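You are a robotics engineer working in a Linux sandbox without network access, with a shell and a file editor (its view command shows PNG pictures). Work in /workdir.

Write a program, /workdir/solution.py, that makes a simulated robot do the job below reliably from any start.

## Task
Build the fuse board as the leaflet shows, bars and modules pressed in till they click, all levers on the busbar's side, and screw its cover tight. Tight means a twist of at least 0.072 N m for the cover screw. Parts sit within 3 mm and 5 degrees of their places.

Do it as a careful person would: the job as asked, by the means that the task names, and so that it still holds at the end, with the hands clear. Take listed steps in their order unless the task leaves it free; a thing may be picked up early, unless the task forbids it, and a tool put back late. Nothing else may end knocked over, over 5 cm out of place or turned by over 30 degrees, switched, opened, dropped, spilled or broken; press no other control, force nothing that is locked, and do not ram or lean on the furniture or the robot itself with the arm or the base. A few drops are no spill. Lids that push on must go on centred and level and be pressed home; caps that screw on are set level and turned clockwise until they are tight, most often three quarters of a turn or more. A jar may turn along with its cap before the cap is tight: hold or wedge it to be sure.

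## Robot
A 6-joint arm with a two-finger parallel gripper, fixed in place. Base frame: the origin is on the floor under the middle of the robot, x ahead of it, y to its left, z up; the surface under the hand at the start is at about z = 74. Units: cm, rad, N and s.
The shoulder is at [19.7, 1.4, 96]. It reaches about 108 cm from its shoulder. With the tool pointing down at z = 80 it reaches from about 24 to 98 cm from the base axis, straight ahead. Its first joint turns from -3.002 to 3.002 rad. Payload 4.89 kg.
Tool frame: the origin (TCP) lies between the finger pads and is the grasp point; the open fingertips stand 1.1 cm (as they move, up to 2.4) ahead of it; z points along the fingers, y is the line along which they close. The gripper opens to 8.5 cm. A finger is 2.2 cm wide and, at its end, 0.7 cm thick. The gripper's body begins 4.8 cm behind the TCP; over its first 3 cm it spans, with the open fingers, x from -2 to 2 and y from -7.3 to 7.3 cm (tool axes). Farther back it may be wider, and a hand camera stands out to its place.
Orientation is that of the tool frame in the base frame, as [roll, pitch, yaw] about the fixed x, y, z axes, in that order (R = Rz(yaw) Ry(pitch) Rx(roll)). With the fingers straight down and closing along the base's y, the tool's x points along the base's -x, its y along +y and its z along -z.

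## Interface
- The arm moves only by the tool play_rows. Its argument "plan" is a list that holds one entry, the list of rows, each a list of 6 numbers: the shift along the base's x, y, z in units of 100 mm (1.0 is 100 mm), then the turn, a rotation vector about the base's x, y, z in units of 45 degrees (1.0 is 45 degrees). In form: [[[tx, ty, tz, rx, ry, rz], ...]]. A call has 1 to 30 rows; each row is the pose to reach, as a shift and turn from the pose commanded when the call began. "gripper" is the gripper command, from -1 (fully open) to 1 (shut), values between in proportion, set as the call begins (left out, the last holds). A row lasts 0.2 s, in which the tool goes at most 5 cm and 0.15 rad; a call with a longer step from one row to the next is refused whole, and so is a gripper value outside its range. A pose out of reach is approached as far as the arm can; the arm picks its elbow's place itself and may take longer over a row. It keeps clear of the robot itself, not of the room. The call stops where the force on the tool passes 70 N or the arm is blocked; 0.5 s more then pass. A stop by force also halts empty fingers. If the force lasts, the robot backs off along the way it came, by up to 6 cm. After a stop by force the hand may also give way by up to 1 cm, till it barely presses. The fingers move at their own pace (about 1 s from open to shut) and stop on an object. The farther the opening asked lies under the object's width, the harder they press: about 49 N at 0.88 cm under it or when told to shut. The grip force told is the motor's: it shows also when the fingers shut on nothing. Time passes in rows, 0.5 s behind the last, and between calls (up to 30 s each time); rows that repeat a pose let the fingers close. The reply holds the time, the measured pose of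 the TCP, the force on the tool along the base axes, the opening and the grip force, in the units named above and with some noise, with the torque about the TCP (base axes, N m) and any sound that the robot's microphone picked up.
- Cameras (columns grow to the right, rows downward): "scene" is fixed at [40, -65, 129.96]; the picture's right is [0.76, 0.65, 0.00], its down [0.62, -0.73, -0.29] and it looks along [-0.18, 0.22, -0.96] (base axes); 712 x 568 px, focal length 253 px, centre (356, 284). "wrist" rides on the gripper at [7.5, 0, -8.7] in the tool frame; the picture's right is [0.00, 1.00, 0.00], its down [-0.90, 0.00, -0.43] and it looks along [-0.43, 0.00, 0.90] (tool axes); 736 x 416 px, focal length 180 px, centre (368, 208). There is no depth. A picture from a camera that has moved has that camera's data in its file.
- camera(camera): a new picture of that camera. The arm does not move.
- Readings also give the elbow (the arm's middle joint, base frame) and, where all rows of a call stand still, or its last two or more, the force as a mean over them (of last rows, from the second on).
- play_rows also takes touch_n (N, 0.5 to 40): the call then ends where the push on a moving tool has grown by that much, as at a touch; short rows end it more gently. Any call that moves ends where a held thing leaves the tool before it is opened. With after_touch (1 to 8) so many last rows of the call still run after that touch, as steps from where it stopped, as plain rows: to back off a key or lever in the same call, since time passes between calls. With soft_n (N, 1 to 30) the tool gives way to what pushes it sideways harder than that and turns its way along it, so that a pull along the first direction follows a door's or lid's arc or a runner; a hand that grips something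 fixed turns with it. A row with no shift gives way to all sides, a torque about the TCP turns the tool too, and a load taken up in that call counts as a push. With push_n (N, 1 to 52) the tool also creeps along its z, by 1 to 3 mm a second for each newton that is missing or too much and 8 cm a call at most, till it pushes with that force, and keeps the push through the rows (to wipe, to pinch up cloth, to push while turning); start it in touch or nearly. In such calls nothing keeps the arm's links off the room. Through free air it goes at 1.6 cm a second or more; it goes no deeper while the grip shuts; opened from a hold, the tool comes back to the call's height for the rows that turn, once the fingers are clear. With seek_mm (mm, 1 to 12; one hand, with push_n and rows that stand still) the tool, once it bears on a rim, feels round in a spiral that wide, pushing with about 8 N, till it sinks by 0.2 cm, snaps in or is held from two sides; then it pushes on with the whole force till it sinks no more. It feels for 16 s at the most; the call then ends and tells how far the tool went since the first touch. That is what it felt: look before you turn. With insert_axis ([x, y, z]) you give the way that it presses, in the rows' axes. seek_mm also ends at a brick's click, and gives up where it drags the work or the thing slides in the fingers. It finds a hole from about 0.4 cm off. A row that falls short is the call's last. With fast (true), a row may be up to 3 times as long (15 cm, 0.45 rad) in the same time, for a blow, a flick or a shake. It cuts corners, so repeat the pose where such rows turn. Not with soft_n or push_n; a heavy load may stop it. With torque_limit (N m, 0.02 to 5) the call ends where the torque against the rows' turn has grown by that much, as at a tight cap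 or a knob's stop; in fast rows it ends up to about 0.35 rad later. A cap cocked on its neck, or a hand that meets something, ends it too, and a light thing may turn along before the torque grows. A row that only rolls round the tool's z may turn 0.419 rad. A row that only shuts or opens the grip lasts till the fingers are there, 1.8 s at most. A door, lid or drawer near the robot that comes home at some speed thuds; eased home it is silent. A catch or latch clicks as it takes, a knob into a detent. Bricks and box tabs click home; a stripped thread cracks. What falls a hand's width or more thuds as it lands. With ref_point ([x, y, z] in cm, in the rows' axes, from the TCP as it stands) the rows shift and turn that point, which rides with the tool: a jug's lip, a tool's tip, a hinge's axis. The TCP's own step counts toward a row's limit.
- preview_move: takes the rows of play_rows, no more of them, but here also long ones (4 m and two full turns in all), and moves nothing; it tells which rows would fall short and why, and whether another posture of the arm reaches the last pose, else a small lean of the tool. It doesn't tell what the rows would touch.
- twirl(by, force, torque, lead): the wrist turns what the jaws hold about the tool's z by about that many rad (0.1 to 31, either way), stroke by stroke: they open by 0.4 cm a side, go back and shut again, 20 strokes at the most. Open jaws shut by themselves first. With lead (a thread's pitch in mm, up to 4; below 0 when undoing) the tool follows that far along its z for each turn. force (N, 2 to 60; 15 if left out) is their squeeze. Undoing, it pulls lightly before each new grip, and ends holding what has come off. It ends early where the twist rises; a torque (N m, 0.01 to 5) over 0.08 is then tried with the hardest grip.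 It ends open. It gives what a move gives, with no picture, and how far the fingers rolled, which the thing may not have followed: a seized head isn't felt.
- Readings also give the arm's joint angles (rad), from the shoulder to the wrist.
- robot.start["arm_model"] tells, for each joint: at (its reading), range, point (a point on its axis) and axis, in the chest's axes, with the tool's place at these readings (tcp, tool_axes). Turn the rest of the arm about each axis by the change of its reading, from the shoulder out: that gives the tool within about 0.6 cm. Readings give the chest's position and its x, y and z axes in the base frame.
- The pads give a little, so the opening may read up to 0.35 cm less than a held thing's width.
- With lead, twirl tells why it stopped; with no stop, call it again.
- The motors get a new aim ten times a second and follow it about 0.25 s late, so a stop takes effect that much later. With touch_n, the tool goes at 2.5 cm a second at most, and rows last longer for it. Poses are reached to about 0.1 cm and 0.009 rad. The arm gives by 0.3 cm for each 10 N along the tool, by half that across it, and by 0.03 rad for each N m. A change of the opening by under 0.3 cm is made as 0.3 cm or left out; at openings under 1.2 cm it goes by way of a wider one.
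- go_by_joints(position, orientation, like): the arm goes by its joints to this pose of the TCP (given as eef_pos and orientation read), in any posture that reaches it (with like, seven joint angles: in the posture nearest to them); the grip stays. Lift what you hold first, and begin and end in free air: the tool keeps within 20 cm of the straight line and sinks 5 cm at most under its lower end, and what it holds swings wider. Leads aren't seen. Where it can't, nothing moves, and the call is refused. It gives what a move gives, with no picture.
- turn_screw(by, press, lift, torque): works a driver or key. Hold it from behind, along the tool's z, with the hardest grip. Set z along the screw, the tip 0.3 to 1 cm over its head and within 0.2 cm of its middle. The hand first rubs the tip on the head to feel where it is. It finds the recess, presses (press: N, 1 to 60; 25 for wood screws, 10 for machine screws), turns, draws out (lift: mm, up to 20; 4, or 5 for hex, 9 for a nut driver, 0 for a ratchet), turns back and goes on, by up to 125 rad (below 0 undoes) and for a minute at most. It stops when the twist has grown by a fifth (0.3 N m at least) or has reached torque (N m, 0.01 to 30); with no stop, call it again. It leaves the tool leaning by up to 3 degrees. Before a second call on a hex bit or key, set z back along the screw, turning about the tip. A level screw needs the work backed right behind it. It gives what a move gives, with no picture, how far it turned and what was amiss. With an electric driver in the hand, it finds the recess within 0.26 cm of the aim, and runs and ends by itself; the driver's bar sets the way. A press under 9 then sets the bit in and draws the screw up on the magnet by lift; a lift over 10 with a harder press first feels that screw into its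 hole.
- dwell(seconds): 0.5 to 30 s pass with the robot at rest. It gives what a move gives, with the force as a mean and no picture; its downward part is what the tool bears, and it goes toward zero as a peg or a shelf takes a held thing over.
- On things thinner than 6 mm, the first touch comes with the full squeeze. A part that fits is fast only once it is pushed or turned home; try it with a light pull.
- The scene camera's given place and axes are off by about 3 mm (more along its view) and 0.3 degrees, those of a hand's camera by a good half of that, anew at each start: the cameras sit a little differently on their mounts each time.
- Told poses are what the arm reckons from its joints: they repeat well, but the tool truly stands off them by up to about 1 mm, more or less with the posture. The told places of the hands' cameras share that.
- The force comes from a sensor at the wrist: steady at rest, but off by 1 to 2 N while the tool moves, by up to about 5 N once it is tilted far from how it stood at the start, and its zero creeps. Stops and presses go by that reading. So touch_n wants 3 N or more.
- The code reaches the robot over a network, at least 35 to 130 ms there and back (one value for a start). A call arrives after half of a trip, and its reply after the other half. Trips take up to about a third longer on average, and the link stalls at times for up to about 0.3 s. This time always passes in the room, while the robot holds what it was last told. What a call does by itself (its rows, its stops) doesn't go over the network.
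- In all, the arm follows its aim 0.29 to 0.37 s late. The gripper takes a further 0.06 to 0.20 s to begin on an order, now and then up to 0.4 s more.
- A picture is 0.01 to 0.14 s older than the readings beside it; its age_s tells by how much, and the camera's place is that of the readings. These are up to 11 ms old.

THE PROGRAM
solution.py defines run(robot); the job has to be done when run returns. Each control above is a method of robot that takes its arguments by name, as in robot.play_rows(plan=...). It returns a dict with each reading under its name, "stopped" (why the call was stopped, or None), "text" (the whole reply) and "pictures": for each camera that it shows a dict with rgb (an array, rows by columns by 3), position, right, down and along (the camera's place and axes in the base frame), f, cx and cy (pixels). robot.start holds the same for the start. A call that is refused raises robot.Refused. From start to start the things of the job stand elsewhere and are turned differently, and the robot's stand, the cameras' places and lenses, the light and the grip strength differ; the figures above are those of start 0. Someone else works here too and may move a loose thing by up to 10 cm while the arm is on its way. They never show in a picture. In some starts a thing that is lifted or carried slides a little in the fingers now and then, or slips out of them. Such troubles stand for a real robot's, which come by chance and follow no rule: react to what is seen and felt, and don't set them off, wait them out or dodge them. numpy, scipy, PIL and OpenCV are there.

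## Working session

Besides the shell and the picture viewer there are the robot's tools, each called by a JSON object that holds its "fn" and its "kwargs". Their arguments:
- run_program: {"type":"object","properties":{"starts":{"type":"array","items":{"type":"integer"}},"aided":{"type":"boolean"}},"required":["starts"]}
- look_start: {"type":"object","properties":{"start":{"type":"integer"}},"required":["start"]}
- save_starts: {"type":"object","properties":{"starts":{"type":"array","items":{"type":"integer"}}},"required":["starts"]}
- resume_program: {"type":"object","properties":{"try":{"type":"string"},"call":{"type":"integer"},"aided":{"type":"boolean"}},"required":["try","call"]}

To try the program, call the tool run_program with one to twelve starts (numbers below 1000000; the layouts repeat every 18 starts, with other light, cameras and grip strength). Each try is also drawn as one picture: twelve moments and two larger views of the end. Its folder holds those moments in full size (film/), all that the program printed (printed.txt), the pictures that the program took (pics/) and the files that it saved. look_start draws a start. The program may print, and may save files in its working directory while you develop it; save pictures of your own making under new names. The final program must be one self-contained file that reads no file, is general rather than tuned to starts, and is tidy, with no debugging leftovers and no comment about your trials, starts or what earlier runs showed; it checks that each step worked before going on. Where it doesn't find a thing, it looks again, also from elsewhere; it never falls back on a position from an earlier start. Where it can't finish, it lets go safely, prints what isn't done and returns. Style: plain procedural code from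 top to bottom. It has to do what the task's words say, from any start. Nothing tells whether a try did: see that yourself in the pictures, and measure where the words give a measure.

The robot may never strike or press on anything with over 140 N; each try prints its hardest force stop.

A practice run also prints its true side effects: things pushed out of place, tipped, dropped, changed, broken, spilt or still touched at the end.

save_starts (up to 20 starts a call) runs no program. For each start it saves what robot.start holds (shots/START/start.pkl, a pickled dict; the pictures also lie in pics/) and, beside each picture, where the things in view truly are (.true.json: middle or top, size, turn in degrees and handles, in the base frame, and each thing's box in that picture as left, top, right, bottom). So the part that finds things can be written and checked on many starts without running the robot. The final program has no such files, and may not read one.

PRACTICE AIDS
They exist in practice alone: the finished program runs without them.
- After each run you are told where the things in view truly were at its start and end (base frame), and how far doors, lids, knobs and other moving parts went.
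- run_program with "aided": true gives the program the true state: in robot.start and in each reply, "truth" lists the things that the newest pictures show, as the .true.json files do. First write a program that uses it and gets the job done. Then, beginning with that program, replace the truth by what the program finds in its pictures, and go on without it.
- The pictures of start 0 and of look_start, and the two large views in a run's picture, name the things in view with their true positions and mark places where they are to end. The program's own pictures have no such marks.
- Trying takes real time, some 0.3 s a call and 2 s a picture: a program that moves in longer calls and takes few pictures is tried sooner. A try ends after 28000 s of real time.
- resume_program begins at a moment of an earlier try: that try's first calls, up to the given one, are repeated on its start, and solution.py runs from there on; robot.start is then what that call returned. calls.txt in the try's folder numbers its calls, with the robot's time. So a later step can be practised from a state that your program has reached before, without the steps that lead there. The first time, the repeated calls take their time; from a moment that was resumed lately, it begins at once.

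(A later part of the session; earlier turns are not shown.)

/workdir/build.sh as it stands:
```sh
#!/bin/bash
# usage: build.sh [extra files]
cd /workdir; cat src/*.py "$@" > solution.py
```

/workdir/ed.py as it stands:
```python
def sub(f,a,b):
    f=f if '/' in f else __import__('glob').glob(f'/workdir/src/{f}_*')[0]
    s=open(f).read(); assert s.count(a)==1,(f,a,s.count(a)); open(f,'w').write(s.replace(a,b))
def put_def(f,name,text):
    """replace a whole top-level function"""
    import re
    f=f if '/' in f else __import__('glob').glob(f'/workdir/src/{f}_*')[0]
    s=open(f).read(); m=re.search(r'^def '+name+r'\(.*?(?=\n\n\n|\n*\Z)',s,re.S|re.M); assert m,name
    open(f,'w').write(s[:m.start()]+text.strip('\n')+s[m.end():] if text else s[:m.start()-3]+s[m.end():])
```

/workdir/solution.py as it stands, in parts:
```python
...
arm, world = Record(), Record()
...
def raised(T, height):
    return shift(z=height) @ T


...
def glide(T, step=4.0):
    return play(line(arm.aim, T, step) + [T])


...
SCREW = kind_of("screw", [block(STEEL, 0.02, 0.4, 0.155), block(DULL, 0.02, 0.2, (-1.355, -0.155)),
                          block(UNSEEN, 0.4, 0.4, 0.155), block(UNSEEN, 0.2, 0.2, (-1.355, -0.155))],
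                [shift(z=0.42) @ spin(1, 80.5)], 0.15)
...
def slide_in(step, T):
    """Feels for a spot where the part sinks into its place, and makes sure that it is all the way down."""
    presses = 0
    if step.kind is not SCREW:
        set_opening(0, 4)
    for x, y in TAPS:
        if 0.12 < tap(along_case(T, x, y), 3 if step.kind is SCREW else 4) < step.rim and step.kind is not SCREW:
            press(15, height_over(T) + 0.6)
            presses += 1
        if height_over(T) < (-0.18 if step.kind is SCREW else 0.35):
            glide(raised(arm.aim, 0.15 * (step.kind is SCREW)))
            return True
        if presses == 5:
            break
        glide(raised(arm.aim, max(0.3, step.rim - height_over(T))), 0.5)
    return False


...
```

```bash
cd /workdir; ./lg 059_start181 1085 1800 200 | grep -v " album \|refit\| grip \| plan \|touch" | head -90
```

```text
1096 start [('fuse board case', [-0.16, 0.01, 3.7], 0), ('cover screw', [11.43, 0.23, 7.9], 62)]
1109 head_height 0.94
1118 pinch screw cost 0.0 open 3.9 lean 0 h 0.11 w 0.96
1131 take_out True
1131 screw_stands False seated False
1131 TEST lying False
1132 after [('fuse board case', [-0.16, 0.01, 3.7], 0), ('cover screw', [2.91, 26.03, 0.3], 78)]
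1138 confirm screw True view 10 [ 40.8 -56.26 74.42] yaw -136.0 up [-0.99 0. 0.17] err [-0.08 0.05 0.02] tyaw 136.0 tilt 78
1138 find_again screw True astray False [ 3. 26. 0.3] tilt 80
1158 tap -0.32 at [1.164e+01 1.000e-02 8.370e+00] F [ 1.7 1.1 -3. ]
1159 seat screw h -0.06 off [-0.08 -0. ]
1174 head_height 0.85
1174 screw_stands True seated True
1174 set_screw DONE screw t 2410 real 117 cpu 10 mem 437
1175 one [('fuse board case', [-0.04, 0.11, 3.7], 0), ('cover screw', [11.64, 0.04, 7.8], 0)]
1186 head_height 0.85
1195 pinch screw cost 0.0 open 3.6 lean 0 h 0.09 w 0.88
1208 take_out True
1208 screw_stands False seated False
1208 TEST standing False
1209 tested [('fuse board case', [-0.04, 0.11, 3.7], 0), ('cover screw', [3.01, 26.27, 0.3], 78)]
1215 confirm screw True view 18 [ 40.69 -56.44 74.42] yaw -120.0 up [-0.99 0. 0.17] err [-0.12 0.07 0.02] tyaw -172.0 tilt 78
1215 find_again screw True astray False [ 3.1 26.3 0.3] tilt 80
1236 tap 0.10 at [11.75 -0.04 8.79] F [ 2. 1.7 -0.8]
1239 tap 0.08 at [11.66 -0.13 8.77] F [ 1.3 1.3 -1. ]
1242 tap 0.09 at [11.69 0.04 8.79] F [ 1.5 1.8 -0.3]
1245 tap 0.06 at [11.78 -0.13 8.75] F [ 1.2 1.2 -0.9]
1248 tap 0.07 at [11.77 0.07 8.76] F [ 1.4 1.4 -1.2]
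1252 tap -0.19 at [1.151e+01 1.000e-02 8.520e+00] F [ 1.3 1.7 -0.8]
1253 seat screw h -0.07 off [-0.2 0. ]
1268 head_height 0.86
1268 screw_stands True seated True
1268 set_screw DONE screw t 2612 real 235 cpu 13 mem 437
1269 one [('fuse board case', [-0.1, 0.12, 3.7], 0), ('cover screw', [11.53, 0.12, 7.8], 0)]
1280 confirm screw True view 26 [88.49 10.68 74.42] yaw 64.0 up [-0.99 0. 0.17] err [-0.07 -0.05 -0.08] tyaw -115.0 tilt 77
1306 confirm screw True view 29 [ 40.6 -56.66 74.42] yaw -116.0 up [-0.99 0. 0.17] err [-0.04 -0.02 0.02] tyaw 10.0 tilt 78
1326 tap TROUBLE the screw slipped
1326 seat TROUBLE the screw slipped
1343 head_height 0.85
1352 pinch screw cost 0.0 open 3.6 lean 0 h 0.09 w 0.88
1359 take_out False
1359 screw_stands True seated False
1359 set_screw DONE screw t 2812 real 342 cpu 20 mem 499
1360 two [('fuse board case', [-0.08, 0.03, 3.7], 0), ('cover screw', [-11.79, 0.01, 7.8], 0)]
1373 confirm screwdriver True view 38 [70.34 -8.19 74.54] yaw 43.2 up [-1. 0. 0.05] err [ 0.07 0.09 -0.41] tyaw -136.0 tilt 0
1396 confirm screwdriver True view 41 [83.55 0.89 74.54] yaw -104.8 up [-1. 0. 0.05] err [-0.1 -0.2 -0.41] tyaw 75.0 tilt 0
1421 find_tip tip [ 8.48 0.1 16.01] lean 30.2 len 16.85 w 3.35 view 43
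1441 find_tip tip [ 0.24 0.03 18.06] lean 0.8 len 16.61 w 3.24 view 43
1441 swivel tip [ 0.24 0.03 18.06] lean 0.8 len 16.61 w 3.24 view 43
1448 . [ 49.17 -29.59 100.56] F [ 2.1 2.4 -0.6] w 3.2 the bit has found no recess []
1448 screw turned 3.875 twist 0.00 tip [11.27 0.15 8.5 ] the bit has found no recess real 567
1473 find_tip tip [2.900e-01 1.000e-02 1.805e+01] lean 1.0 len 16.60 w 3.2 view 44
1473 swivel tip [2.900e-01 1.000e-02 1.805e+01] lean 1.0 len 16.60 w 3.2 view 44
1479 screw turned 8.255 twist -0.01 tip [11.73 -0.05 8.67] None real 692
1483 screw turned 14.277 twist 0.03 tip [11.78 -0.02 8.43] None real 774
1486 . [ 48.94 -29.4 99.8 ] F [ 2.2 1.3 -1.4] w 3.2 the twist has grown []
1486 screw turned 9.879 twist -0.21 tip [1.169e+01 1.000e-02 7.750e+00] the twist has grown real 827
1493 drive done
1512 find_tip tip [ 0.25 0.07 18.03] lean 0.9 len 16.59 w 3.2 view 45
1512 swivel tip [ 0.25 0.07 18.03] lean 0.9 len 16.59 w 3.2 view 45
1518 screw turned 8.081 twist -0.02 tip [-11.63 0.11 8.67] None real 931
1523 screw turned 15.83 twist -0.03 tip [-11.6 0.12 8.48] None real 990
1526 screw turned 15.499 twist -0.01 tip [-11.65 0.14 8.26] None real 1052
1530 . [ 68.16 -42.88 99.76] F [ 2. 2.3 -1.5] w 3.2 the twist has grown []
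1530 screw turned 1.501 twist -0.16 tip [-11.79 0.03 7.73] the twist has grown real 1083
1538 drive done
1564 head_height 0.38
1576 head_height 0.36
1576 tighten DONE t 3761 real 1149 cpu 36 mem 499
1585 pinch screw cost 0.0 open 3.9 lean 0 h 0.13 w 0.88
1592 take_out False
1592 TEST tight False
1593 tested [('fuse board case', [-0.12, -0.02, 3.7], 0), ('cover screw', [-11.74, 0.04, 7.3], 0)]
```

```bash
cd /workdir && python - <<'EOF'
from ed import *
sub('h',"glide(raised(arm.aim, 0.15 * (step.kind is SCREW)))","glide(raised(arm.aim, 0.05 * (step.kind is SCREW)))")
EOF
./build.sh && cat > lint.py <<'EOF'
import ast,re,builtins,collections
s=open('solution.py').read(); t=ast.parse(s)
loads=collections.Counter(n.id for n in ast.walk(t) if isinstance(n,ast.Name) and isinstance(n.ctx,ast.Load))
top=set()
for n in t.body:
    if isinstance(n,(ast.FunctionDef,ast.ClassDef)): top.add(n.name)
    elif isinstance(n,(ast.Import,ast.ImportFrom)): top|={(a.asname or a.name).split('.')[0] for a in n.names}
    elif isinstance(n,ast.Assign): top|={x.id for g in n.targets for x in ast.walk(g) if isinstance(x,ast.Name) and isinstance(x.ctx,ast.Store)}
print('unused top',[x for x in top if not loads[x]])
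for f in [n for n in t.body if isinstance(n,ast.FunctionDef)]:
    st={x.id for x in ast.walk(f) if isinstance(x,ast.Name) and isinstance(x.ctx,ast.Store)}|{a.arg for x in ast.walk(f) if isinstance(x,ast.arguments) for a in x.args+x.kwonlyargs+[y for y in (x.vararg,x.kwarg) if y]}|{x.name for x in ast.walk(f) if isinstance(x,(ast.FunctionDef,ast.ExceptHandler)) and x.name and x is not f}
    ld={x.id for x in ast.walk(f) if isinstance(x,ast.Name) and isinstance(x.ctx,ast.Load)}
    if st-ld-{'_'}: print(f.name,'unused',st-ld-{'_'})
    if ld-st-top-set(dir(builtins)): print(f.name,'UNDEFINED',ld-st-top-set(dir(builtins)))
for obj in ('world','arm'):
    S={x.attr for x in ast.walk(t) if isinstance(x,ast.Attribute) and isinstance(x.value,ast.Name) and x.value.id==obj and isinstance(x.ctx,ast.Store)}
    L={x.attr for x in ast.walk(t) if isinstance(x,ast.Attribute) and isinstance(x.value,ast.Name) and x.value.id==obj and isinstance(x.ctx,ast.Load)}
    print(obj,'set only',S-L,'read only',L-S)
print('lines',s.count('\n'),'longest',max(map(len,s.split('\n'))),'comments',[l for l in s.split('\n') if '#' in l and not l.startswith('# ---')])
print('suspects',re.findall(r'.*\b(?:open\(|pickle|truth|debug|trial|starts? \d).*',s))
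EOF
python lint.py; python -c "import solution"; mkdir -p bak/src_060 && cp src/*.py bak/src_060/
```

```text
unused top ['SPRING', 'run']
world set only set() read only set()
arm set only set() read only set()
lines 2282 longest 158 comments []
suspects []
```

```bash
cd /workdir && sed -i '/^SPRING = 0.03$/d' src/b_arm.py && ./build.sh && python lint.py && python -c "import solution" && cp src/*.py bak/src_060/
```

```text
unused top ['run']
world set only set() read only set()
arm set only set() read only set()
lines 2281 longest 158 comments []
suspects []
```

{"fn": "run_program", "kwargs": {"starts": [190,191,192,193,194,195,196,197,198,199]}}

```text
start 190: the program ran to its end; ended at 3155 s after 1281 calls; force stops 0; side effects: none; picture: runs/060_start190/film.png
truly, at the start (base frame, cm): fuse board case middle [60.8, -51.4, 77.7], turned -135.0 degrees; cable entry middle [47.9, -38.5, 75.7], turned 27.0 degrees; cable entry middle [62.3, -21.9, 75.7], turned -119.0 degrees; fuse board cover middle [88.6, -28.7, 75.3], turned -149.0 degrees; earth bar middle [32.5, -57.8, 74.6], turned -44.0 degrees; neutral bar middle [17.4, -80.5, 74.6], turned 101.0 degrees; busbar middle [40.0, -37.0, 74.6], turned 46.0 degrees; main switch middle [41.9, -62.4, 77.9], turned -147.0 degrees; earth leakage switch middle [49.4, -84.5, 75.8], turned 163.0 degrees; orange lever breaker middle [27.3, -75.7, 77.9], turned -143.0 degrees; orange lever breaker middle [49.8, -70.4, 77.9], turned -125.0 degrees; blue lever breaker middle [38.0, -66.8, 77.9], turned -140.0 degrees; blue lever breaker middle [27.5, -82.0, 77.9], turned -137.0 degrees; green lever breaker middle [42.1, -86.4, 77.9], turned -130.0 degrees; green lever breaker middle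 [28.3, -68.9, 77.9], turned -111.0 degrees; blanking module middle [56.4, -30.9, 74.9], turned -118.0 degrees
truly, at the end (base frame, cm): fuse board case middle [60.8, -51.4, 77.7], turned -135.0 degrees; fuse board cover middle [60.8, -51.4, 81.9], turned -135.0 degrees; main switch middle [55.0, -57.1, 80.4], turned -135.0 degrees; earth leakage switch middle [57.6, -54.6, 80.4], turned -135.0 degrees; orange lever breaker middle [59.5, -52.7, 80.4], turned -135.0 degrees; orange lever breaker middle [60.8, -51.4, 80.4], turned -135.0 degrees; blue lever breaker middle [62.1, -50.2, 80.4], turned -135.0 degrees; blue lever breaker middle [63.3, -48.9, 80.4], turned -135.0 degrees; green lever breaker middle [65.9, -46.4, 80.4], turned -135.0 degrees; green lever breaker middle [64.6, -47.6, 80.4], turned -135.0 degrees; blanking module middle [67.2, -45.1, 80.0], turned 45.0 degrees; cover screw middle [69.1, -43.2, 81.3], turned 94.0 degrees; yellow screwdriver middle [76.4, -16.0, 75.5], turned -132.0 degrees; screw holder middle [74.2, -9.9, 74.6], turned -135.0 degrees
The fuse board is built, its cover is screwed tight, and the screwdriver is back in its place.

start 191: the program ran to its end; ended at 3615 s after 1468 calls; force stops 1, the hardest at 71 N; side effects: none; picture: runs/060_start191/film.png
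truly, at the start (base frame, cm): fuse board case middle [63.4, -35.5, 77.7], turned -135.0 degrees; cable entry middle [44.9, -30.2, 75.7], turned 119.0 degrees; cable entry middle [94.0, 8.0, 75.7], turned -126.0 degrees; fuse board cover middle [93.4, -17.3, 75.3], turned -143.0 degrees; earth bar middle [40.4, -38.5, 74.6], turned 127.0 degrees; neutral bar middle [33.8, -82.2, 74.6], turned 63.0 degrees; busbar middle [48.4, -49.5, 74.6], turned -63.0 degrees; main switch middle [23.6, -55.5, 75.8], turned -49.0 degrees; earth leakage switch middle [66.8, -57.2, 75.8], turned 117.0 degrees; orange lever breaker middle [34.1, -63.8, 77.9], turned -139.0 degrees; orange lever breaker middle [48.2, -61.2, 77.9], turned -107.0 degrees; blue lever breaker middle [37.6, -50.8, 77.9], turned -118.0 degrees; blue lever breaker middle [41.7, -73.9, 77.9], turned -136.0 degrees; green lever breaker middle [45.1, -68.8, 77.9], turned -157.0 degrees; green lever breaker middle [37.0, -57.9, 77.9], turned -137.0 degrees; blanking module middle [59.8, -15.9, 74.9], turned -124.0 degrees
truly, at the end (base frame, cm): fuse board case middle [63.8, -36.1, 77.7], turned -134.0 degrees; fuse board cover middle [63.8, -36.3, 81.9], turned -134.0 degrees; main switch middle [58.3, -42.0, 80.4], turned -134.0 degrees; earth leakage switch middle [60.7, -39.4, 80.4], turned -134.0 degrees; orange lever breaker middle [62.6, -37.4, 80.4], turned -134.0 degrees; orange lever breaker middle [63.8, -36.1, 80.4], turned -134.0 degrees; blue lever breaker middle [65.1, -34.8, 80.4], turned -134.0 degrees; blue lever breaker middle [66.3, -33.5, 80.4], turned -133.0 degrees; green lever breaker middle [68.8, -30.9, 80.4], turned -134.0 degrees; green lever breaker middle [67.6, -32.2,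 80.4], turned -134.0 degrees; blanking module middle [70.1, -29.6, 80.0], turned 46.0 degrees; cover screw middle [71.9, -27.7, 81.3], turned 70.0 degrees; yellow screwdriver middle [79.9, -6.3, 75.5], turned -140.0 degrees; screw holder middle [77.8, 0.7, 74.6], turned -135.0 degrees
Trouble: the screw does not stand in its hole.
The fuse board is built, its cover is screwed tight, and the screwdriver is back in its place.

start 192: the program ran to its end; ended at 3304 s after 1291 calls; force stops 0; side effects: none; picture: runs/060_start192/film.png
truly, at the start (base frame, cm): fuse board case middle [65.4, -51.3, 77.7], turned 50.0 degrees; cable entry middle [35.4, -46.2, 75.7], turned -178.0 degrees; cable entry middle [64.9, -17.6, 75.7], turned 93.0 degrees; fuse board cover middle [89.6, -27.0, 75.3], turned 134.0 degrees; earth bar middle [22.2, -65.5, 74.6], turned -109.0 degrees; neutral bar middle [44.6, -92.0, 74.6], turned 159.0 degrees; busbar middle [49.5, -42.3, 74.6], turned -143.0 degrees; main switch middle [20.4, -79.7, 75.8], turned 45.0 degrees; earth leakage switch middle [29.3, -55.3, 75.8], turned -172.0 degrees; orange lever breaker middle [29.0, -73.4, 77.9], turned -126.0 degrees; orange lever breaker middle [55.5, -71.0, 77.9], turned -129.0 degrees; blue lever breaker middle [43.9, -70.1, 77.9], turned -147.0 degrees; blue lever breaker middle [50.9, -81.5, 77.9], turned -166.0 degrees; green lever breaker middle [39.6, -80.6, 77.9], turned -138.0 degrees; green lever breaker middle [31.5, -70.3, 77.9], turned -135.0 degrees; blanking module middle [59.2, -26.5, 74.9], turned 139.0 degrees
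truly, at the end (base frame, cm): fuse board case middle [65.0, -51.3, 77.7], turned 48.0 degrees; cable entry middle [61.8, -40.2, 79.7], turned 48.0 degrees; cable entry middle [53.6, -49.0, 79.7], turned 47.0 degrees; fuse board cover middle [65.0, -51.4, 81.9], turned 48.0 degrees; main switch middle [70.5, -45.3, 80.4], turned 48.0 degrees; earth leakage switch middle [68.1, -48.0, 80.4], turned 48.0 degrees; orange lever breaker middle [66.2, -50.0, 80.4], turned 48.0 degrees; orange lever breaker middle [65.0, -51.3, 80.4], turned 48.0 degrees; blue lever breaker middle [63.8, -52.6, 80.4], turned 48.0 degrees; blue lever breaker middle [62.6, -53.9, 80.4], turned 48.0 degrees; green lever breaker middle [60.2, -56.6, 80.4], turned 48.0 degrees; green lever breaker middle [61.4, -55.3, 80.4], turned 48.0 degrees; blanking module middle [58.9, -57.9, 80.0], turned -132.0 degrees; cover screw middle [72.9, -42.7, 81.3], turned 51.0 degrees; yellow screwdriver middle [75.0, -17.4, 75.5], turned -135.0 degrees; screw holder middle [74.2, -9.9, 74.6], turned -135.0 degrees
The fuse board is built, its cover is screwed tight, and the screwdriver is back in its place.

start 193: the program ran to its end; ended at 3357 s after 1278 calls; force stops 0; side effects: none; picture: runs/060_start193/film.png
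truly, at the start (base frame, cm): fuse board case middle [73.0, -11.0, 77.7], turned -42.0 degrees; cable entry middle [44.5, -16.7, 75.7], turned -26.0 degrees; cable entry middle [48.5, -10.6, 75.7], turned 22.0 degrees; fuse board cover middle [108.6, 9.0, 75.3], turned -140.0 degrees; earth bar middle [63.3, -28.1, 74.6], turned -11.0 degrees; neutral bar middle [32.1, -46.4, 74.6], turned -105.0 degrees; busbar middle [37.8, -13.7, 74.6], turned 43.0 degrees; main switch middle [53.7, -21.9, 75.8], turned 60.0 degrees; earth leakage switch middle [67.2, -56.8, 75.8], turned -113.0 degrees; orange lever breaker middle [31.7, -29.1, 77.9], turned -136.0 degrees; orange lever breaker middle [56.0, -35.3, 77.9], turned -157.0 degrees; blue lever breaker middle [41.2, -23.0, 77.9], turned -153.0 degrees; blue lever breaker middle [48.9, -45.5, 77.9], turned -136.0 degrees; green lever breaker middle [54.1, -41.2, 77.9], turned -129.0 degrees; green lever breaker middle [42.2, -34.8, 77.9], turned -144.0 degrees; blanking module middle [74.4, 14.1, 74.9], turned 50.0 degrees
truly, at the end (base frame, cm): fuse board case middle [73.1, -11.0, 77.7], turned -42.0 degrees; cable entry middle [75.2, 0.5, 79.7], turned -42.0 degrees; fuse board cover middle [73.0, -10.9, 81.9], turned -42.0 degrees; blanking module middle [66.4, -4.9, 80.0], turned -42.0 degrees; screw holder middle [84.9, 29.0, 74.6], turned -135.0 degrees; yellow screwdriver middle [93.7, 24.4, 75.5], turned -150.0 degrees
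Trouble: the busbar did not come down on the bench.
Trouble: the fingers missed the screw.
The fuse board is built, its cover is screwed tight, and the screwdriver is back in its place.

start 194: the program ran to its end; ended at 2979 s after 1212 calls; force stops 0; side effects: none; picture: runs/060_start194/film.png
truly, at the start (base frame, cm): fuse board case middle [65.4, -34.1, 77.7], turned 135.0 degrees; cable entry middle [35.1, -32.8, 75.7], turned 60.0 degrees; cable entry middle [61.3, -7.1, 75.7], turned -155.0 degrees; fuse board cover middle [87.6, -13.4, 75.3], turned -127.0 degrees; earth bar middle [50.0, -54.0, 74.6], turned -44.0 degrees; neutral bar middle [20.4, -68.5, 74.6], turned -151.0 degrees; busbar middle [41.8, -41.8, 74.6], turned 154.0 degrees; main switch middle [49.9, -69.5, 75.8], turned -52.0 degrees; earth leakage switch middle [28.0, -75.4, 75.8], turned -92.0 degrees; orange lever breaker middle [22.1, -48.8, 77.9], turned -114.0 degrees; orange lever breaker middle [56.8, -49.6, 77.9], turned -144.0 degrees; blue lever breaker middle [42.5, -53.3, 77.9], turned -147.0 degrees; blue lever breaker middle [43.4, -77.4, 77.9], turned -170.0 degrees; green lever breaker middle [39.2, -65.2, 77.9], turned -134.0 degrees; green lever breaker middle [32.3, -47.2, 77.9], turned -116.0 degrees; blanking module middle [55.1, -12.4, 77.5], turned -154.0 degrees
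truly, at the end (base frame, cm): fuse board case middle [65.4, -34.1, 77.7], turned 135.0 degrees; cable entry middle [54.1, -36.8, 79.7], turned 135.0 degrees; cable entry middle [62.5, -45.3, 79.7], turned 135.0 degrees; fuse board cover middle [65.4, -34.1, 81.9], turned 135.0 degrees; main switch middle [59.7, -28.4, 80.4], turned 135.0 degrees; earth leakage switch middle [62.2, -30.9, 80.4], turned 135.0 degrees; orange lever breaker middle [64.1, -32.9, 80.4], turned 134.0 degrees; orange lever breaker middle [65.4, -34.1, 80.4], turned 135.0 degrees; blue lever breaker middle [66.6, -35.4, 80.4], turned 135.0 degrees; blue lever breaker middle [67.9, -36.7, 80.4], turned 135.0 degrees; green lever breaker middle [70.4, -39.3, 80.4], turned 135.0 degrees; green lever breaker middle [69.2, -38.0, 80.4], turned 135.0 degrees; blanking module middle [71.7, -40.5, 80.0], turned 134.0 degrees; yellow screwdriver middle [76.9, -1.1, 75.5], turned -136.0 degrees; screw holder middle [74.2, 4.2, 74.6], turned -135.0 degrees
The fuse board is built, its cover is screwed tight, and the screwdriver is back in its place.

start 195: the program ran to its end; ended at 5774 s after 2137 calls; force stops 0; side effects: none; picture: runs/060_start195/film.png
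truly, at the start (base frame, cm): fuse board case middle [58.9, -32.7, 77.7], turned -133.0 degrees; cable entry middle [66.1, -0.4, 75.7], turned 133.0 degrees; cable entry middle [61.8, -2.8, 75.7], turned 10.0 degrees; fuse board cover middle [84.4, -18.0, 75.3], turned -43.0 degrees; earth bar middle [17.8, -58.3, 74.6], turned 47.0 degrees; neutral bar middle [19.6, -71.7, 74.6], turned -46.0 degrees; busbar middle [30.5, -39.5, 74.6], turned 51.0 degrees; main switch middle [42.3, -46.6, 75.8], turned -43.0 degrees; earth leakage switch middle [54.0, -70.6, 75.8], turned -149.0 degrees; orange lever breaker middle [28.7, -61.7, 77.9], turned -164.0 degrees; orange lever breaker middle [43.4, -58.7, 77.9], turned -147.0 degrees; blue lever breaker middle [36.1, -51.6, 77.9], turned -135.0 degrees; blue lever breaker middle [39.7, -75.4, 77.9], turned -116.0 degrees; green lever breaker middle [38.9, -61.9, 77.9], turned -120.0 degrees; green lever breaker middle [24.7, -52.1, 77.9], turned -171.0 degrees; blanking module middle [58.1, -8.7, 74.9], turned -95.0 degrees
truly, at the end (base frame, cm): fuse board case middle [59.0, -32.8, 77.7], turned -133.0 degrees; fuse board cover middle [59.1, -32.8, 81.9], turned -133.0 degrees; main switch middle [53.5, -38.8, 80.4], turned -133.0 degrees; earth leakage switch middle [56.0, -36.2, 80.4], turned -133.0 degrees; orange lever breaker middle [57.8, -34.2, 80.4], turned -133.0 degrees; orange lever breaker middle [59.0, -32.8, 80.4], turned -132.0 degrees; blue lever breaker middle [60.2, -31.5, 80.4], turned -133.0 degrees; blue lever breaker middle [61.5, -30.2, 80.4], turned -133.0 degrees; green lever breaker middle [63.9, -27.6, 80.4], turned -133.0 degrees; green lever breaker middle [62.7, -28.9, 80.4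], turned -133.0 degrees; blanking module middle [65.1, -26.2, 80.0], turned -133.0 degrees; yellow screwdriver middle [76.9, -1.1, 75.5], turned -136.0 degrees; screw holder middle [74.2, 4.2, 74.6], turned -135.0 degrees
Trouble: the neutral bar slipped.
Trouble: the fingers did not get down beside the neutral bar.
Trouble: the neutral bar is no longer where it was seen.
Trouble: the neutral bar slipped.
Trouble: the earth bar slipped.
Trouble: the cable entry did not go into its place.
Trouble: the screwdriver is sliding out of the fingers.
Trouble: the screwdriver is sliding out of the fingers.
Trouble: the screwdriver is sliding out of the fingers.
Trouble: the screwdriver slipped.
The fuse board is built, its cover is screwed tight, and the screwdriver is back in its place.

start 196: the program ran to its end; ended at 3234 s after 1246 calls; force stops 0; side effects: none; picture: runs/060_start196/film.png
truly, at the start (base frame, cm): fuse board case middle [53.5, -42.9, 77.7], turned 37.0 degrees; cable entry middle [29.2, -35.3, 75.7], turned 2.0 degrees; cable entry middle [61.7, -6.9, 75.7], turned -47.0 degrees; fuse board cover middle [81.0, -21.5, 75.3], turned -129.0 degrees; earth bar middle [14.4, -54.1, 74.6], turned 21.0 degrees; neutral bar middle [25.6, -48.8, 74.6], turned -24.0 degrees; busbar middle [37.2, -35.1, 74.6], turned 48.0 degrees; main switch middle [17.2, -77.6, 75.8], turned 81.0 degrees; earth leakage switch middle [45.0, -80.8, 75.8], turned -61.0 degrees; orange lever breaker middle [11.6, -63.1, 77.9], turned -123.0 degrees; orange lever breaker middle [36.4, -58.2, 77.9], turned -154.0 degrees; blue lever breaker middle [29.8, -62.0, 77.9], turned -140.0 degrees; blue lever breaker middle [31.9, -81.1, 77.9], turned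 -159.0 degrees; green lever breaker middle [41.7, -69.0, 77.9], turned -149.0 degrees; green lever breaker middle [26.8, -68.7, 77.9], turned -113.0 degrees; blanking module middle [56.7, -10.2, 74.9], turned -9.0 degrees
truly, at the end (base frame, cm): fuse board case middle [53.6, -42.9, 77.7], turned 37.0 degrees; fuse board cover middle [53.6, -42.8, 81.9], turned 37.0 degrees; main switch middle [60.0, -38.0, 80.4], turned 37.0 degrees; earth leakage switch middle [57.1, -40.2, 80.4], turned 37.0 degrees; orange lever breaker middle [55.0, -41.8, 80.4], turned 37.0 degrees; orange lever breaker middle [53.6, -42.9, 80.4], turned 37.0 degrees; blue lever breaker middle [52.1, -44.0, 80.4], turned 37.0 degrees; blue lever breaker middle [50.7, -45.1, 80.4], turned 37.0 degrees; green lever breaker middle [47.8, -47.2, 80.4], turned 37.0 degrees; green lever breaker middle [49.3, -46.1, 80.4], turned 37.0 degrees; blanking module middle [46.4, -48.3, 80.0], turned 36.0 degrees; cover screw middle [62.9, -35.8, 81.3], turned 35.0 degrees; yellow screwdriver middle [69.1, -9.6, 75.5], turned -133.0 degrees; screw holder middle [67.2, -2.8, 74.6], turned -135.0 degrees
The fuse board is built, its cover is screwed tight, and the screwdriver is back in its place.

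start 197: the program ran to its end; ended at 4399 s after 1727 calls; force stops 1, the hardest at 70 N; side effects: none; picture: runs/060_start197/film.png
truly, at the start (base frame, cm): fuse board case middle [46.8, -48.1, 77.7], turned -129.0 degrees; cable entry middle [32.3, -32.2, 75.7], turned -46.0 degrees; cable entry middle [56.6, -11.4, 75.7], turned 126.0 degrees; fuse board cover middle [78.1, -24.9, 75.3], turned 44.0 degrees; earth bar middle [3.5, -64.3, 74.6], turned 54.0 degrees; neutral bar middle [18.9, -90.4, 74.6], turned -31.0 degrees; busbar middle [31.9, -40.8, 74.6], turned -135.0 degrees; main switch middle [31.4, -71.2, 75.8], turned -134.0 degrees; earth leakage switch middle [13.1, -57.4, 75.8], turned -160.0 degrees; orange lever breaker middle [15.7, -76.7, 77.9], turned -146.0 degrees; orange lever breaker middle [34.0, -63.1, 77.9], turned -150.0 degrees; blue lever breaker middle [23.5, -62.8, 77.9], turned -141.0 degrees; blue lever breaker middle [21.8, -76.6, 77.9], turned -138.0 degrees; green lever breaker middle [33.7, -84.3, 77.9], turned -106.0 degrees; green lever breaker middle [24.1, -56.4, 77.9], turned -124.0 degrees; blanking module middle [51.4, -22.0, 74.9], turned -143.0 degrees
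truly, at the end (base frame, cm): fuse board case middle [46.7, -48.3, 77.7], turned -128.0 degrees; fuse board cover middle [46.8, -48.3, 81.9], turned -128.0 degrees; main switch middle [41.7, -54.6, 80.4], turned -129.0 degrees; earth leakage switch middle [43.9, -51.8, 80.4], turned -129.0 degrees; orange lever breaker middle [46.7, -48.3, 80.4], turned -129.0 degrees; orange lever breaker middle [45.6, -49.7, 80.4], turned -129.0 degrees; blue lever breaker middle [47.9, -46.8, 80.4], turned -129.0 degrees; blue lever breaker middle [49.0, -45.4, 80.4], turned -129.0 degrees; green lever breaker middle [51.2, -42.6, 80.4], turned -129.0 degrees; green lever breaker middle [50.1, -44.0, 80.4], turned -129.0 degrees; blanking module middle [52.3, -41.2, 80.0], turned -129.0 degrees; cover screw middle [54.0, -39.1, 81.3], turned -135.0 degrees; yellow screwdriver middle [67.6, -15.9, 75.5], turned -140.0 degrees; screw holder middle [63.6, -6.4, 74.6], turned -135.0 degrees
Trouble: the busbar slipped.
Trouble: the earth bar slipped.
Trouble: the cable entry slipped.
Trouble: the fingers did not get down beside the earth leakage switch.
Trouble: the earth leakage switch slipped.
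Trouble: the blue lever breaker slipped.
Trouble: the blanking module slipped.
Trouble: the screw slipped.
Trouble: the screwdriver is sliding out of the fingers.
The fuse board is built, its cover is screwed tight, and the screwdriver is back in its place.

start 198: the program ran to its end; ended at 3001 s after 1195 calls; force stops 0; side effects: none; picture: runs/060_start198/film.png
truly, at the start (base frame, cm): fuse board case middle [63.1, -48.6, 77.7], turned 126.0 degrees; cable entry middle [54.0, -28.2, 75.7], turned -23.0 degrees; cable entry middle [68.0, -10.4, 75.7], turned 38.0 degrees; fuse board cover middle [85.8, -29.3, 75.3], turned -132.0 degrees; earth bar middle [20.3, -69.7, 74.6], turned 73.0 degrees; neutral bar middle [14.8, -64.8, 74.6], turned 39.0 degrees; busbar middle [45.0, -35.2, 75.3], turned -138.0 degrees; main switch middle [32.8, -51.8, 75.8], turned 105.0 degrees; earth leakage switch middle [32.7, -86.7, 75.8], turned -102.0 degrees; orange lever breaker middle [30.7, -67.8, 77.9], turned -133.0 degrees; orange lever breaker middle [43.0, -59.6, 77.9], turned -122.0 degrees; blue lever breaker middle [52.2, -62.1, 77.9], turned -132.0 degrees; blue lever breaker middle [44.4, -71.5, 77.9], turned -148.0 degrees; green lever breaker middle [48.7, -84.2, 77.9], turned -166.0 degrees; green lever breaker middle [37.9, -63.2, 77.9], turned -145.0 degrees; blanking module middle [65.5, -23.0, 74.9], turned 29.0 degrees
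truly, at the end (base frame, cm): fuse board case middle [63.2, -48.6, 77.7], turned 126.0 degrees; cable entry middle [51.6, -49.5, 79.7], turned -54.0 degrees; cable entry middle [58.6, -59.2, 79.7], turned -55.0 degrees; fuse board cover middle [63.1, -48.7, 81.9], turned 126.0 degrees; main switch middle [58.4, -42.0, 80.4], turned 126.0 degrees; earth leakage switch middle [60.5, -45.0, 80.4], turned 126.0 degrees; orange lever breaker middle [63.2, -48.6, 80.4], turned 126.0 degrees; orange lever breaker middle [62.1, -47.2, 80.4], turned 126.0 degrees; blue lever breaker middle [64.2, -50.1, 80.4], turned 126.0 degrees; blue lever breaker middle [65.3, -51.5, 80.4], turned 126.0 degrees; green lever breaker middle [67.4, -54.4, 80.4], turned 126.0 degrees; green lever breaker middle [66.3, -53.0, 80.4], turned 126.0 degrees; blanking module middle [68.4, -55.9, 80.0], turned 126.0 degrees; yellow screwdriver middle [82.2, -11.2, 75.5], turned -130.0 degrees; screw holder middle [77.8, -6.4, 74.6], turned -135.0 degrees
The fuse board is built, its cover is screwed tight, and the screwdriver is back in its place.

start 199: the program ran to its end; ended at 3687 s after 1446 calls; force stops 0; side effects: none; picture: runs/060_start199/film.png
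truly, at the start (base frame, cm): fuse board case middle [58.8, -36.4, 77.7], turned 145.0 degrees; cable entry middle [35.0, -38.7, 75.7], turned -136.0 degrees; cable entry middle [55.2, -12.2, 75.7], turned -150.0 degrees; fuse board cover middle [87.3, -13.1, 75.3], turned -135.0 degrees; earth bar middle [31.3, -51.2, 74.6], turned -152.0 degrees; neutral bar middle [39.8, -80.7, 74.6], turned -142.0 degrees; busbar middle [35.7, -26.0, 74.6], turned -124.0 degrees; main switch middle [38.8, -45.6, 77.9], turned -145.0 degrees; earth leakage switch middle [53.7, -72.1, 75.8], turned 77.0 degrees; orange lever breaker middle [29.3, -62.2, 77.9], turned -119.0 degrees; orange lever breaker middle [48.0, -54.1, 77.9], turned -135.0 degrees; blue lever breaker middle [40.4, -57.2, 77.9], turned -134.0 degrees; blue lever breaker middle [26.7, -68.4, 77.9], turned -147.0 degrees; green lever breaker middle [40.2, -63.5, 77.9], turned -121.0 degrees; green lever breaker middle [28.6, -41.7, 77.9], turned -132.0 degrees; blanking module middle [64.8, -10.6, 74.9], turned -136.0 degrees
truly, at the end (base frame, cm): fuse board case middle [58.8, -36.4, 77.7], turned 145.0 degrees; cable entry middle [48.2, -40.9, 79.7], turned -35.0 degrees; cable entry middle [58.0, -47.8, 79.7], turned 145.0 degrees; fuse board cover middle [58.9, -36.4, 81.9], turned 145.0 degrees; main switch middle [52.2, -31.7, 80.4], turned 145.0 degrees; earth leakage switch middle [55.2, -33.8, 80.4], turned 145.0 degrees; orange lever breaker middle [57.4, -35.4, 80.4], turned 145.0 degrees; orange lever breaker middle [58.8, -36.4, 80.4], turned 145.0 degrees; blue lever breaker middle [60.3, -37.4, 80.4], turned 144.0 degrees; blue lever breaker middle [61.8, -38.5, 80.4], turned 145.0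 degrees; green lever breaker middle [64.7, -40.6, 80.4], turned 144.0 degrees; green lever breaker middle [63.2, -39.5, 80.4], turned 144.0 degrees; blanking module middle [66.2, -41.6, 80.0], turned -35.0 degrees; yellow screwdriver middle [78.3, -1.5, 75.3], turned -133.0 degrees; screw holder middle [74.2, 4.2, 74.6], turned -135.0 degrees
Trouble: the blue lever breaker slipped.
Trouble: the screwdriver slipped.
The fuse board is built, its cover is screwed tight, and the screwdriver is back in its place.
```

```bash
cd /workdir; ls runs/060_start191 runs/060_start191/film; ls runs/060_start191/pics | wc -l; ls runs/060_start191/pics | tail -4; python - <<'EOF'
import re,cv2
txt=open('starts.txt').read().split('=== start ')
for n in range(190,200):
    print(n,[l.strip()[:70] for l in txt[n%18+1].split('\n') if 'screwdriver' in l or 'holder' in l])
print(cv2.imread('runs/060_start191/film.png').shape)
EOF
grep -v "play_rows$\|camera$" runs/060_start191/calls.txt | head -30; grep -v "play_rows$\|camera$" runs/060_start197/calls.txt | head -30
```

```text
runs/060_start191:
calls.txt
film
film.png
pics
printed.txt
solution.py

runs/060_start191/film:
00_0s.png
01_67s.png
02_200s.png
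03_326s.png
04_508s.png
05_776s.png
06_1194s.png
07_1478s.png
08_1821s.png
09_2240s.png
10_3081s.png
11_3615s.png
460
995_wrist.json
995_wrist.png
998_wrist.json
998_wrist.png
190 []
191 []
192 []
193 []
194 []
195 []
196 []
197 []
198 []
199 []
(1000, 1280, 3)
1358 3081.1 s turn_screw
1361 3144.4 s turn_screw
1365 3202.3 s turn_screw
1393 3341.2 s turn_screw
1396 3400.3 s turn_screw
1399 3448.3 s turn_screw
1401 3217.8 s turn_screw
1404 3275.0 s turn_screw
1407 3343.9 s turn_screw
1465 3540.9 s turn_screw
1468 3598.5 s turn_screw
1674 4171.4 s turn_screw
1678 4233.2 s turn_screw
1681 4289.3 s turn_screw
```

```bash
cd /workdir; ls runs | tail -15; ls runs/060_start193 runs/060_start193/film; ls runs/060_start193/pics | tail -8; md5sum solution.py; wc -l solution.py
```

```text
056_start188
056_start189
057_start181
058_start181
059_start181
060_start190
060_start191
060_start192
060_start193
060_start194
060_start195
060_start196
060_start197
060_start198
060_start199
runs/060_start193:
calls.txt
film
film.png
pics
printed.txt
solution.py

runs/060_start193/film:
00_0s.png
01_58s.png
02_192s.png
03_298s.png
04_470s.png
05_727s.png
06_1105s.png
07_1367s.png
08_1682s.png
09_2072s.png
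10_2878s.png
11_3357s.png
962_wrist.json
962_wrist.png
976_wrist.json
976_wrist.png
990_wrist.json
990_wrist.png
993_wrist.json
993_wrist.png
e93b58dfe6975527748fcb3dd99820da  solution.py
2281 solution.py
```

View /workdir/runs/060_start193/film.png

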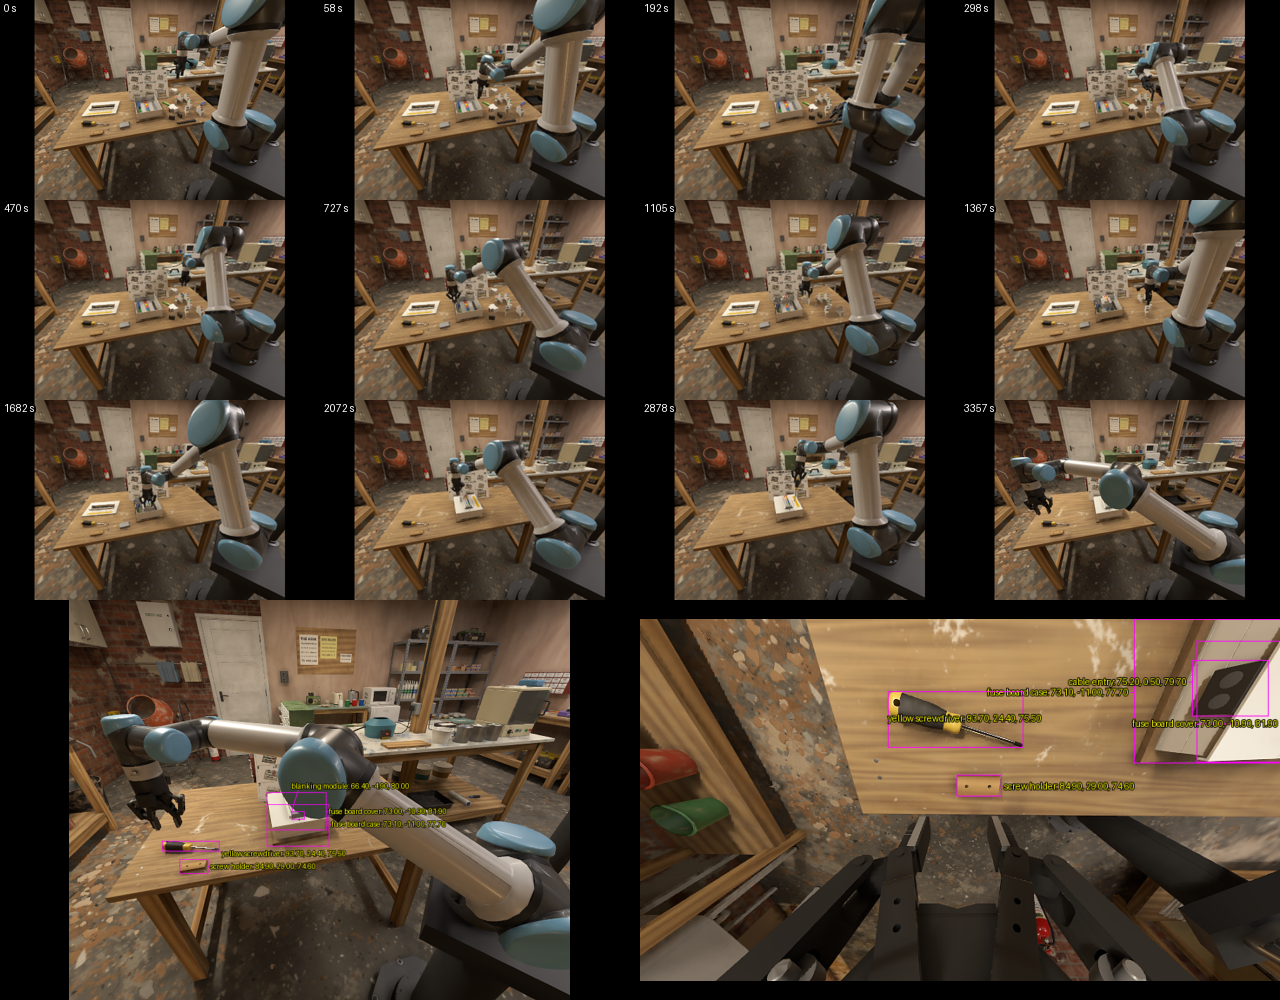

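```bash
cd /workdir; cat runs/060_start193/printed.txt; ls runs/060_start193/pics | grep png | sort -n | tail -12; tail -5 runs/060_start193/calls.txt; grep -n "^def " solution.py | tail -40
```

```text
Trouble: the busbar did not come down on the bench.
Trouble: the fingers missed the screw.
The fuse board is built, its cover is screwed tight, and the screwdriver is back in its place.
1153_wrist.png
1163_wrist.png
1173_wrist.png
1176_wrist.png
1187_wrist.png
1244_wrist.png
1301_wrist.png
1325_wrist.png
1327_wrist.png
1330_wrist.png
1340_wrist.png
1350_wrist.png
1274 3348.4 s play_rows
1275 3350.2 s play_rows
1276 3351.7 s play_rows
1277 3356.8 s play_rows
1278 3356.9 s camera
1732:def set_back():
1741:def pinch(thing, grasp):
1764:def nudge(thing, drag):
1777:def rescue(thing):
1793:def recover():
1812:def make_room(thing, goals, fitting):
1828:def fetch(thing, goals, fitting):
1848:def step_of(kind, place, turns, rim, clicks=True, beside=0.0):
1869:def along_case(T, x, y=0.0):
1873:def tap(T, newtons):
1881:def press(most, depth=0.8):
1891:def clicked():
1895:def click_in(step, T):
1917:def slide_in(step, T):
1935:def seat(step, T):
1945:def cover_height(x, y):
1958:def head_height(step):
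1964:def take_out(step):
1981:def screw_stands(step):
1992:def sits_in(step, thing):
1998:def carry_in(step, thing):
2012:def press_in(thing, grasp):
2021:def install(step):
2038:def set_screw(step):
2064:def driver_pivot():
2069:def hold_driver(tip):
2076:def driver_length():
2081:def driver_lean():
2085:def over_cover(x, y):
2093:def tilts_at(stand):
2100:def stand_on_cover(T):
2108:def find_tip(stand):
2123:def swivel():
2149:def lay_driver():
2161:def drive(step):
2194:def tighten(loose):
2215:def put_back():
2233:def begin(robot):
2250:def persist(job, *details):
2268:def run(robot):
```

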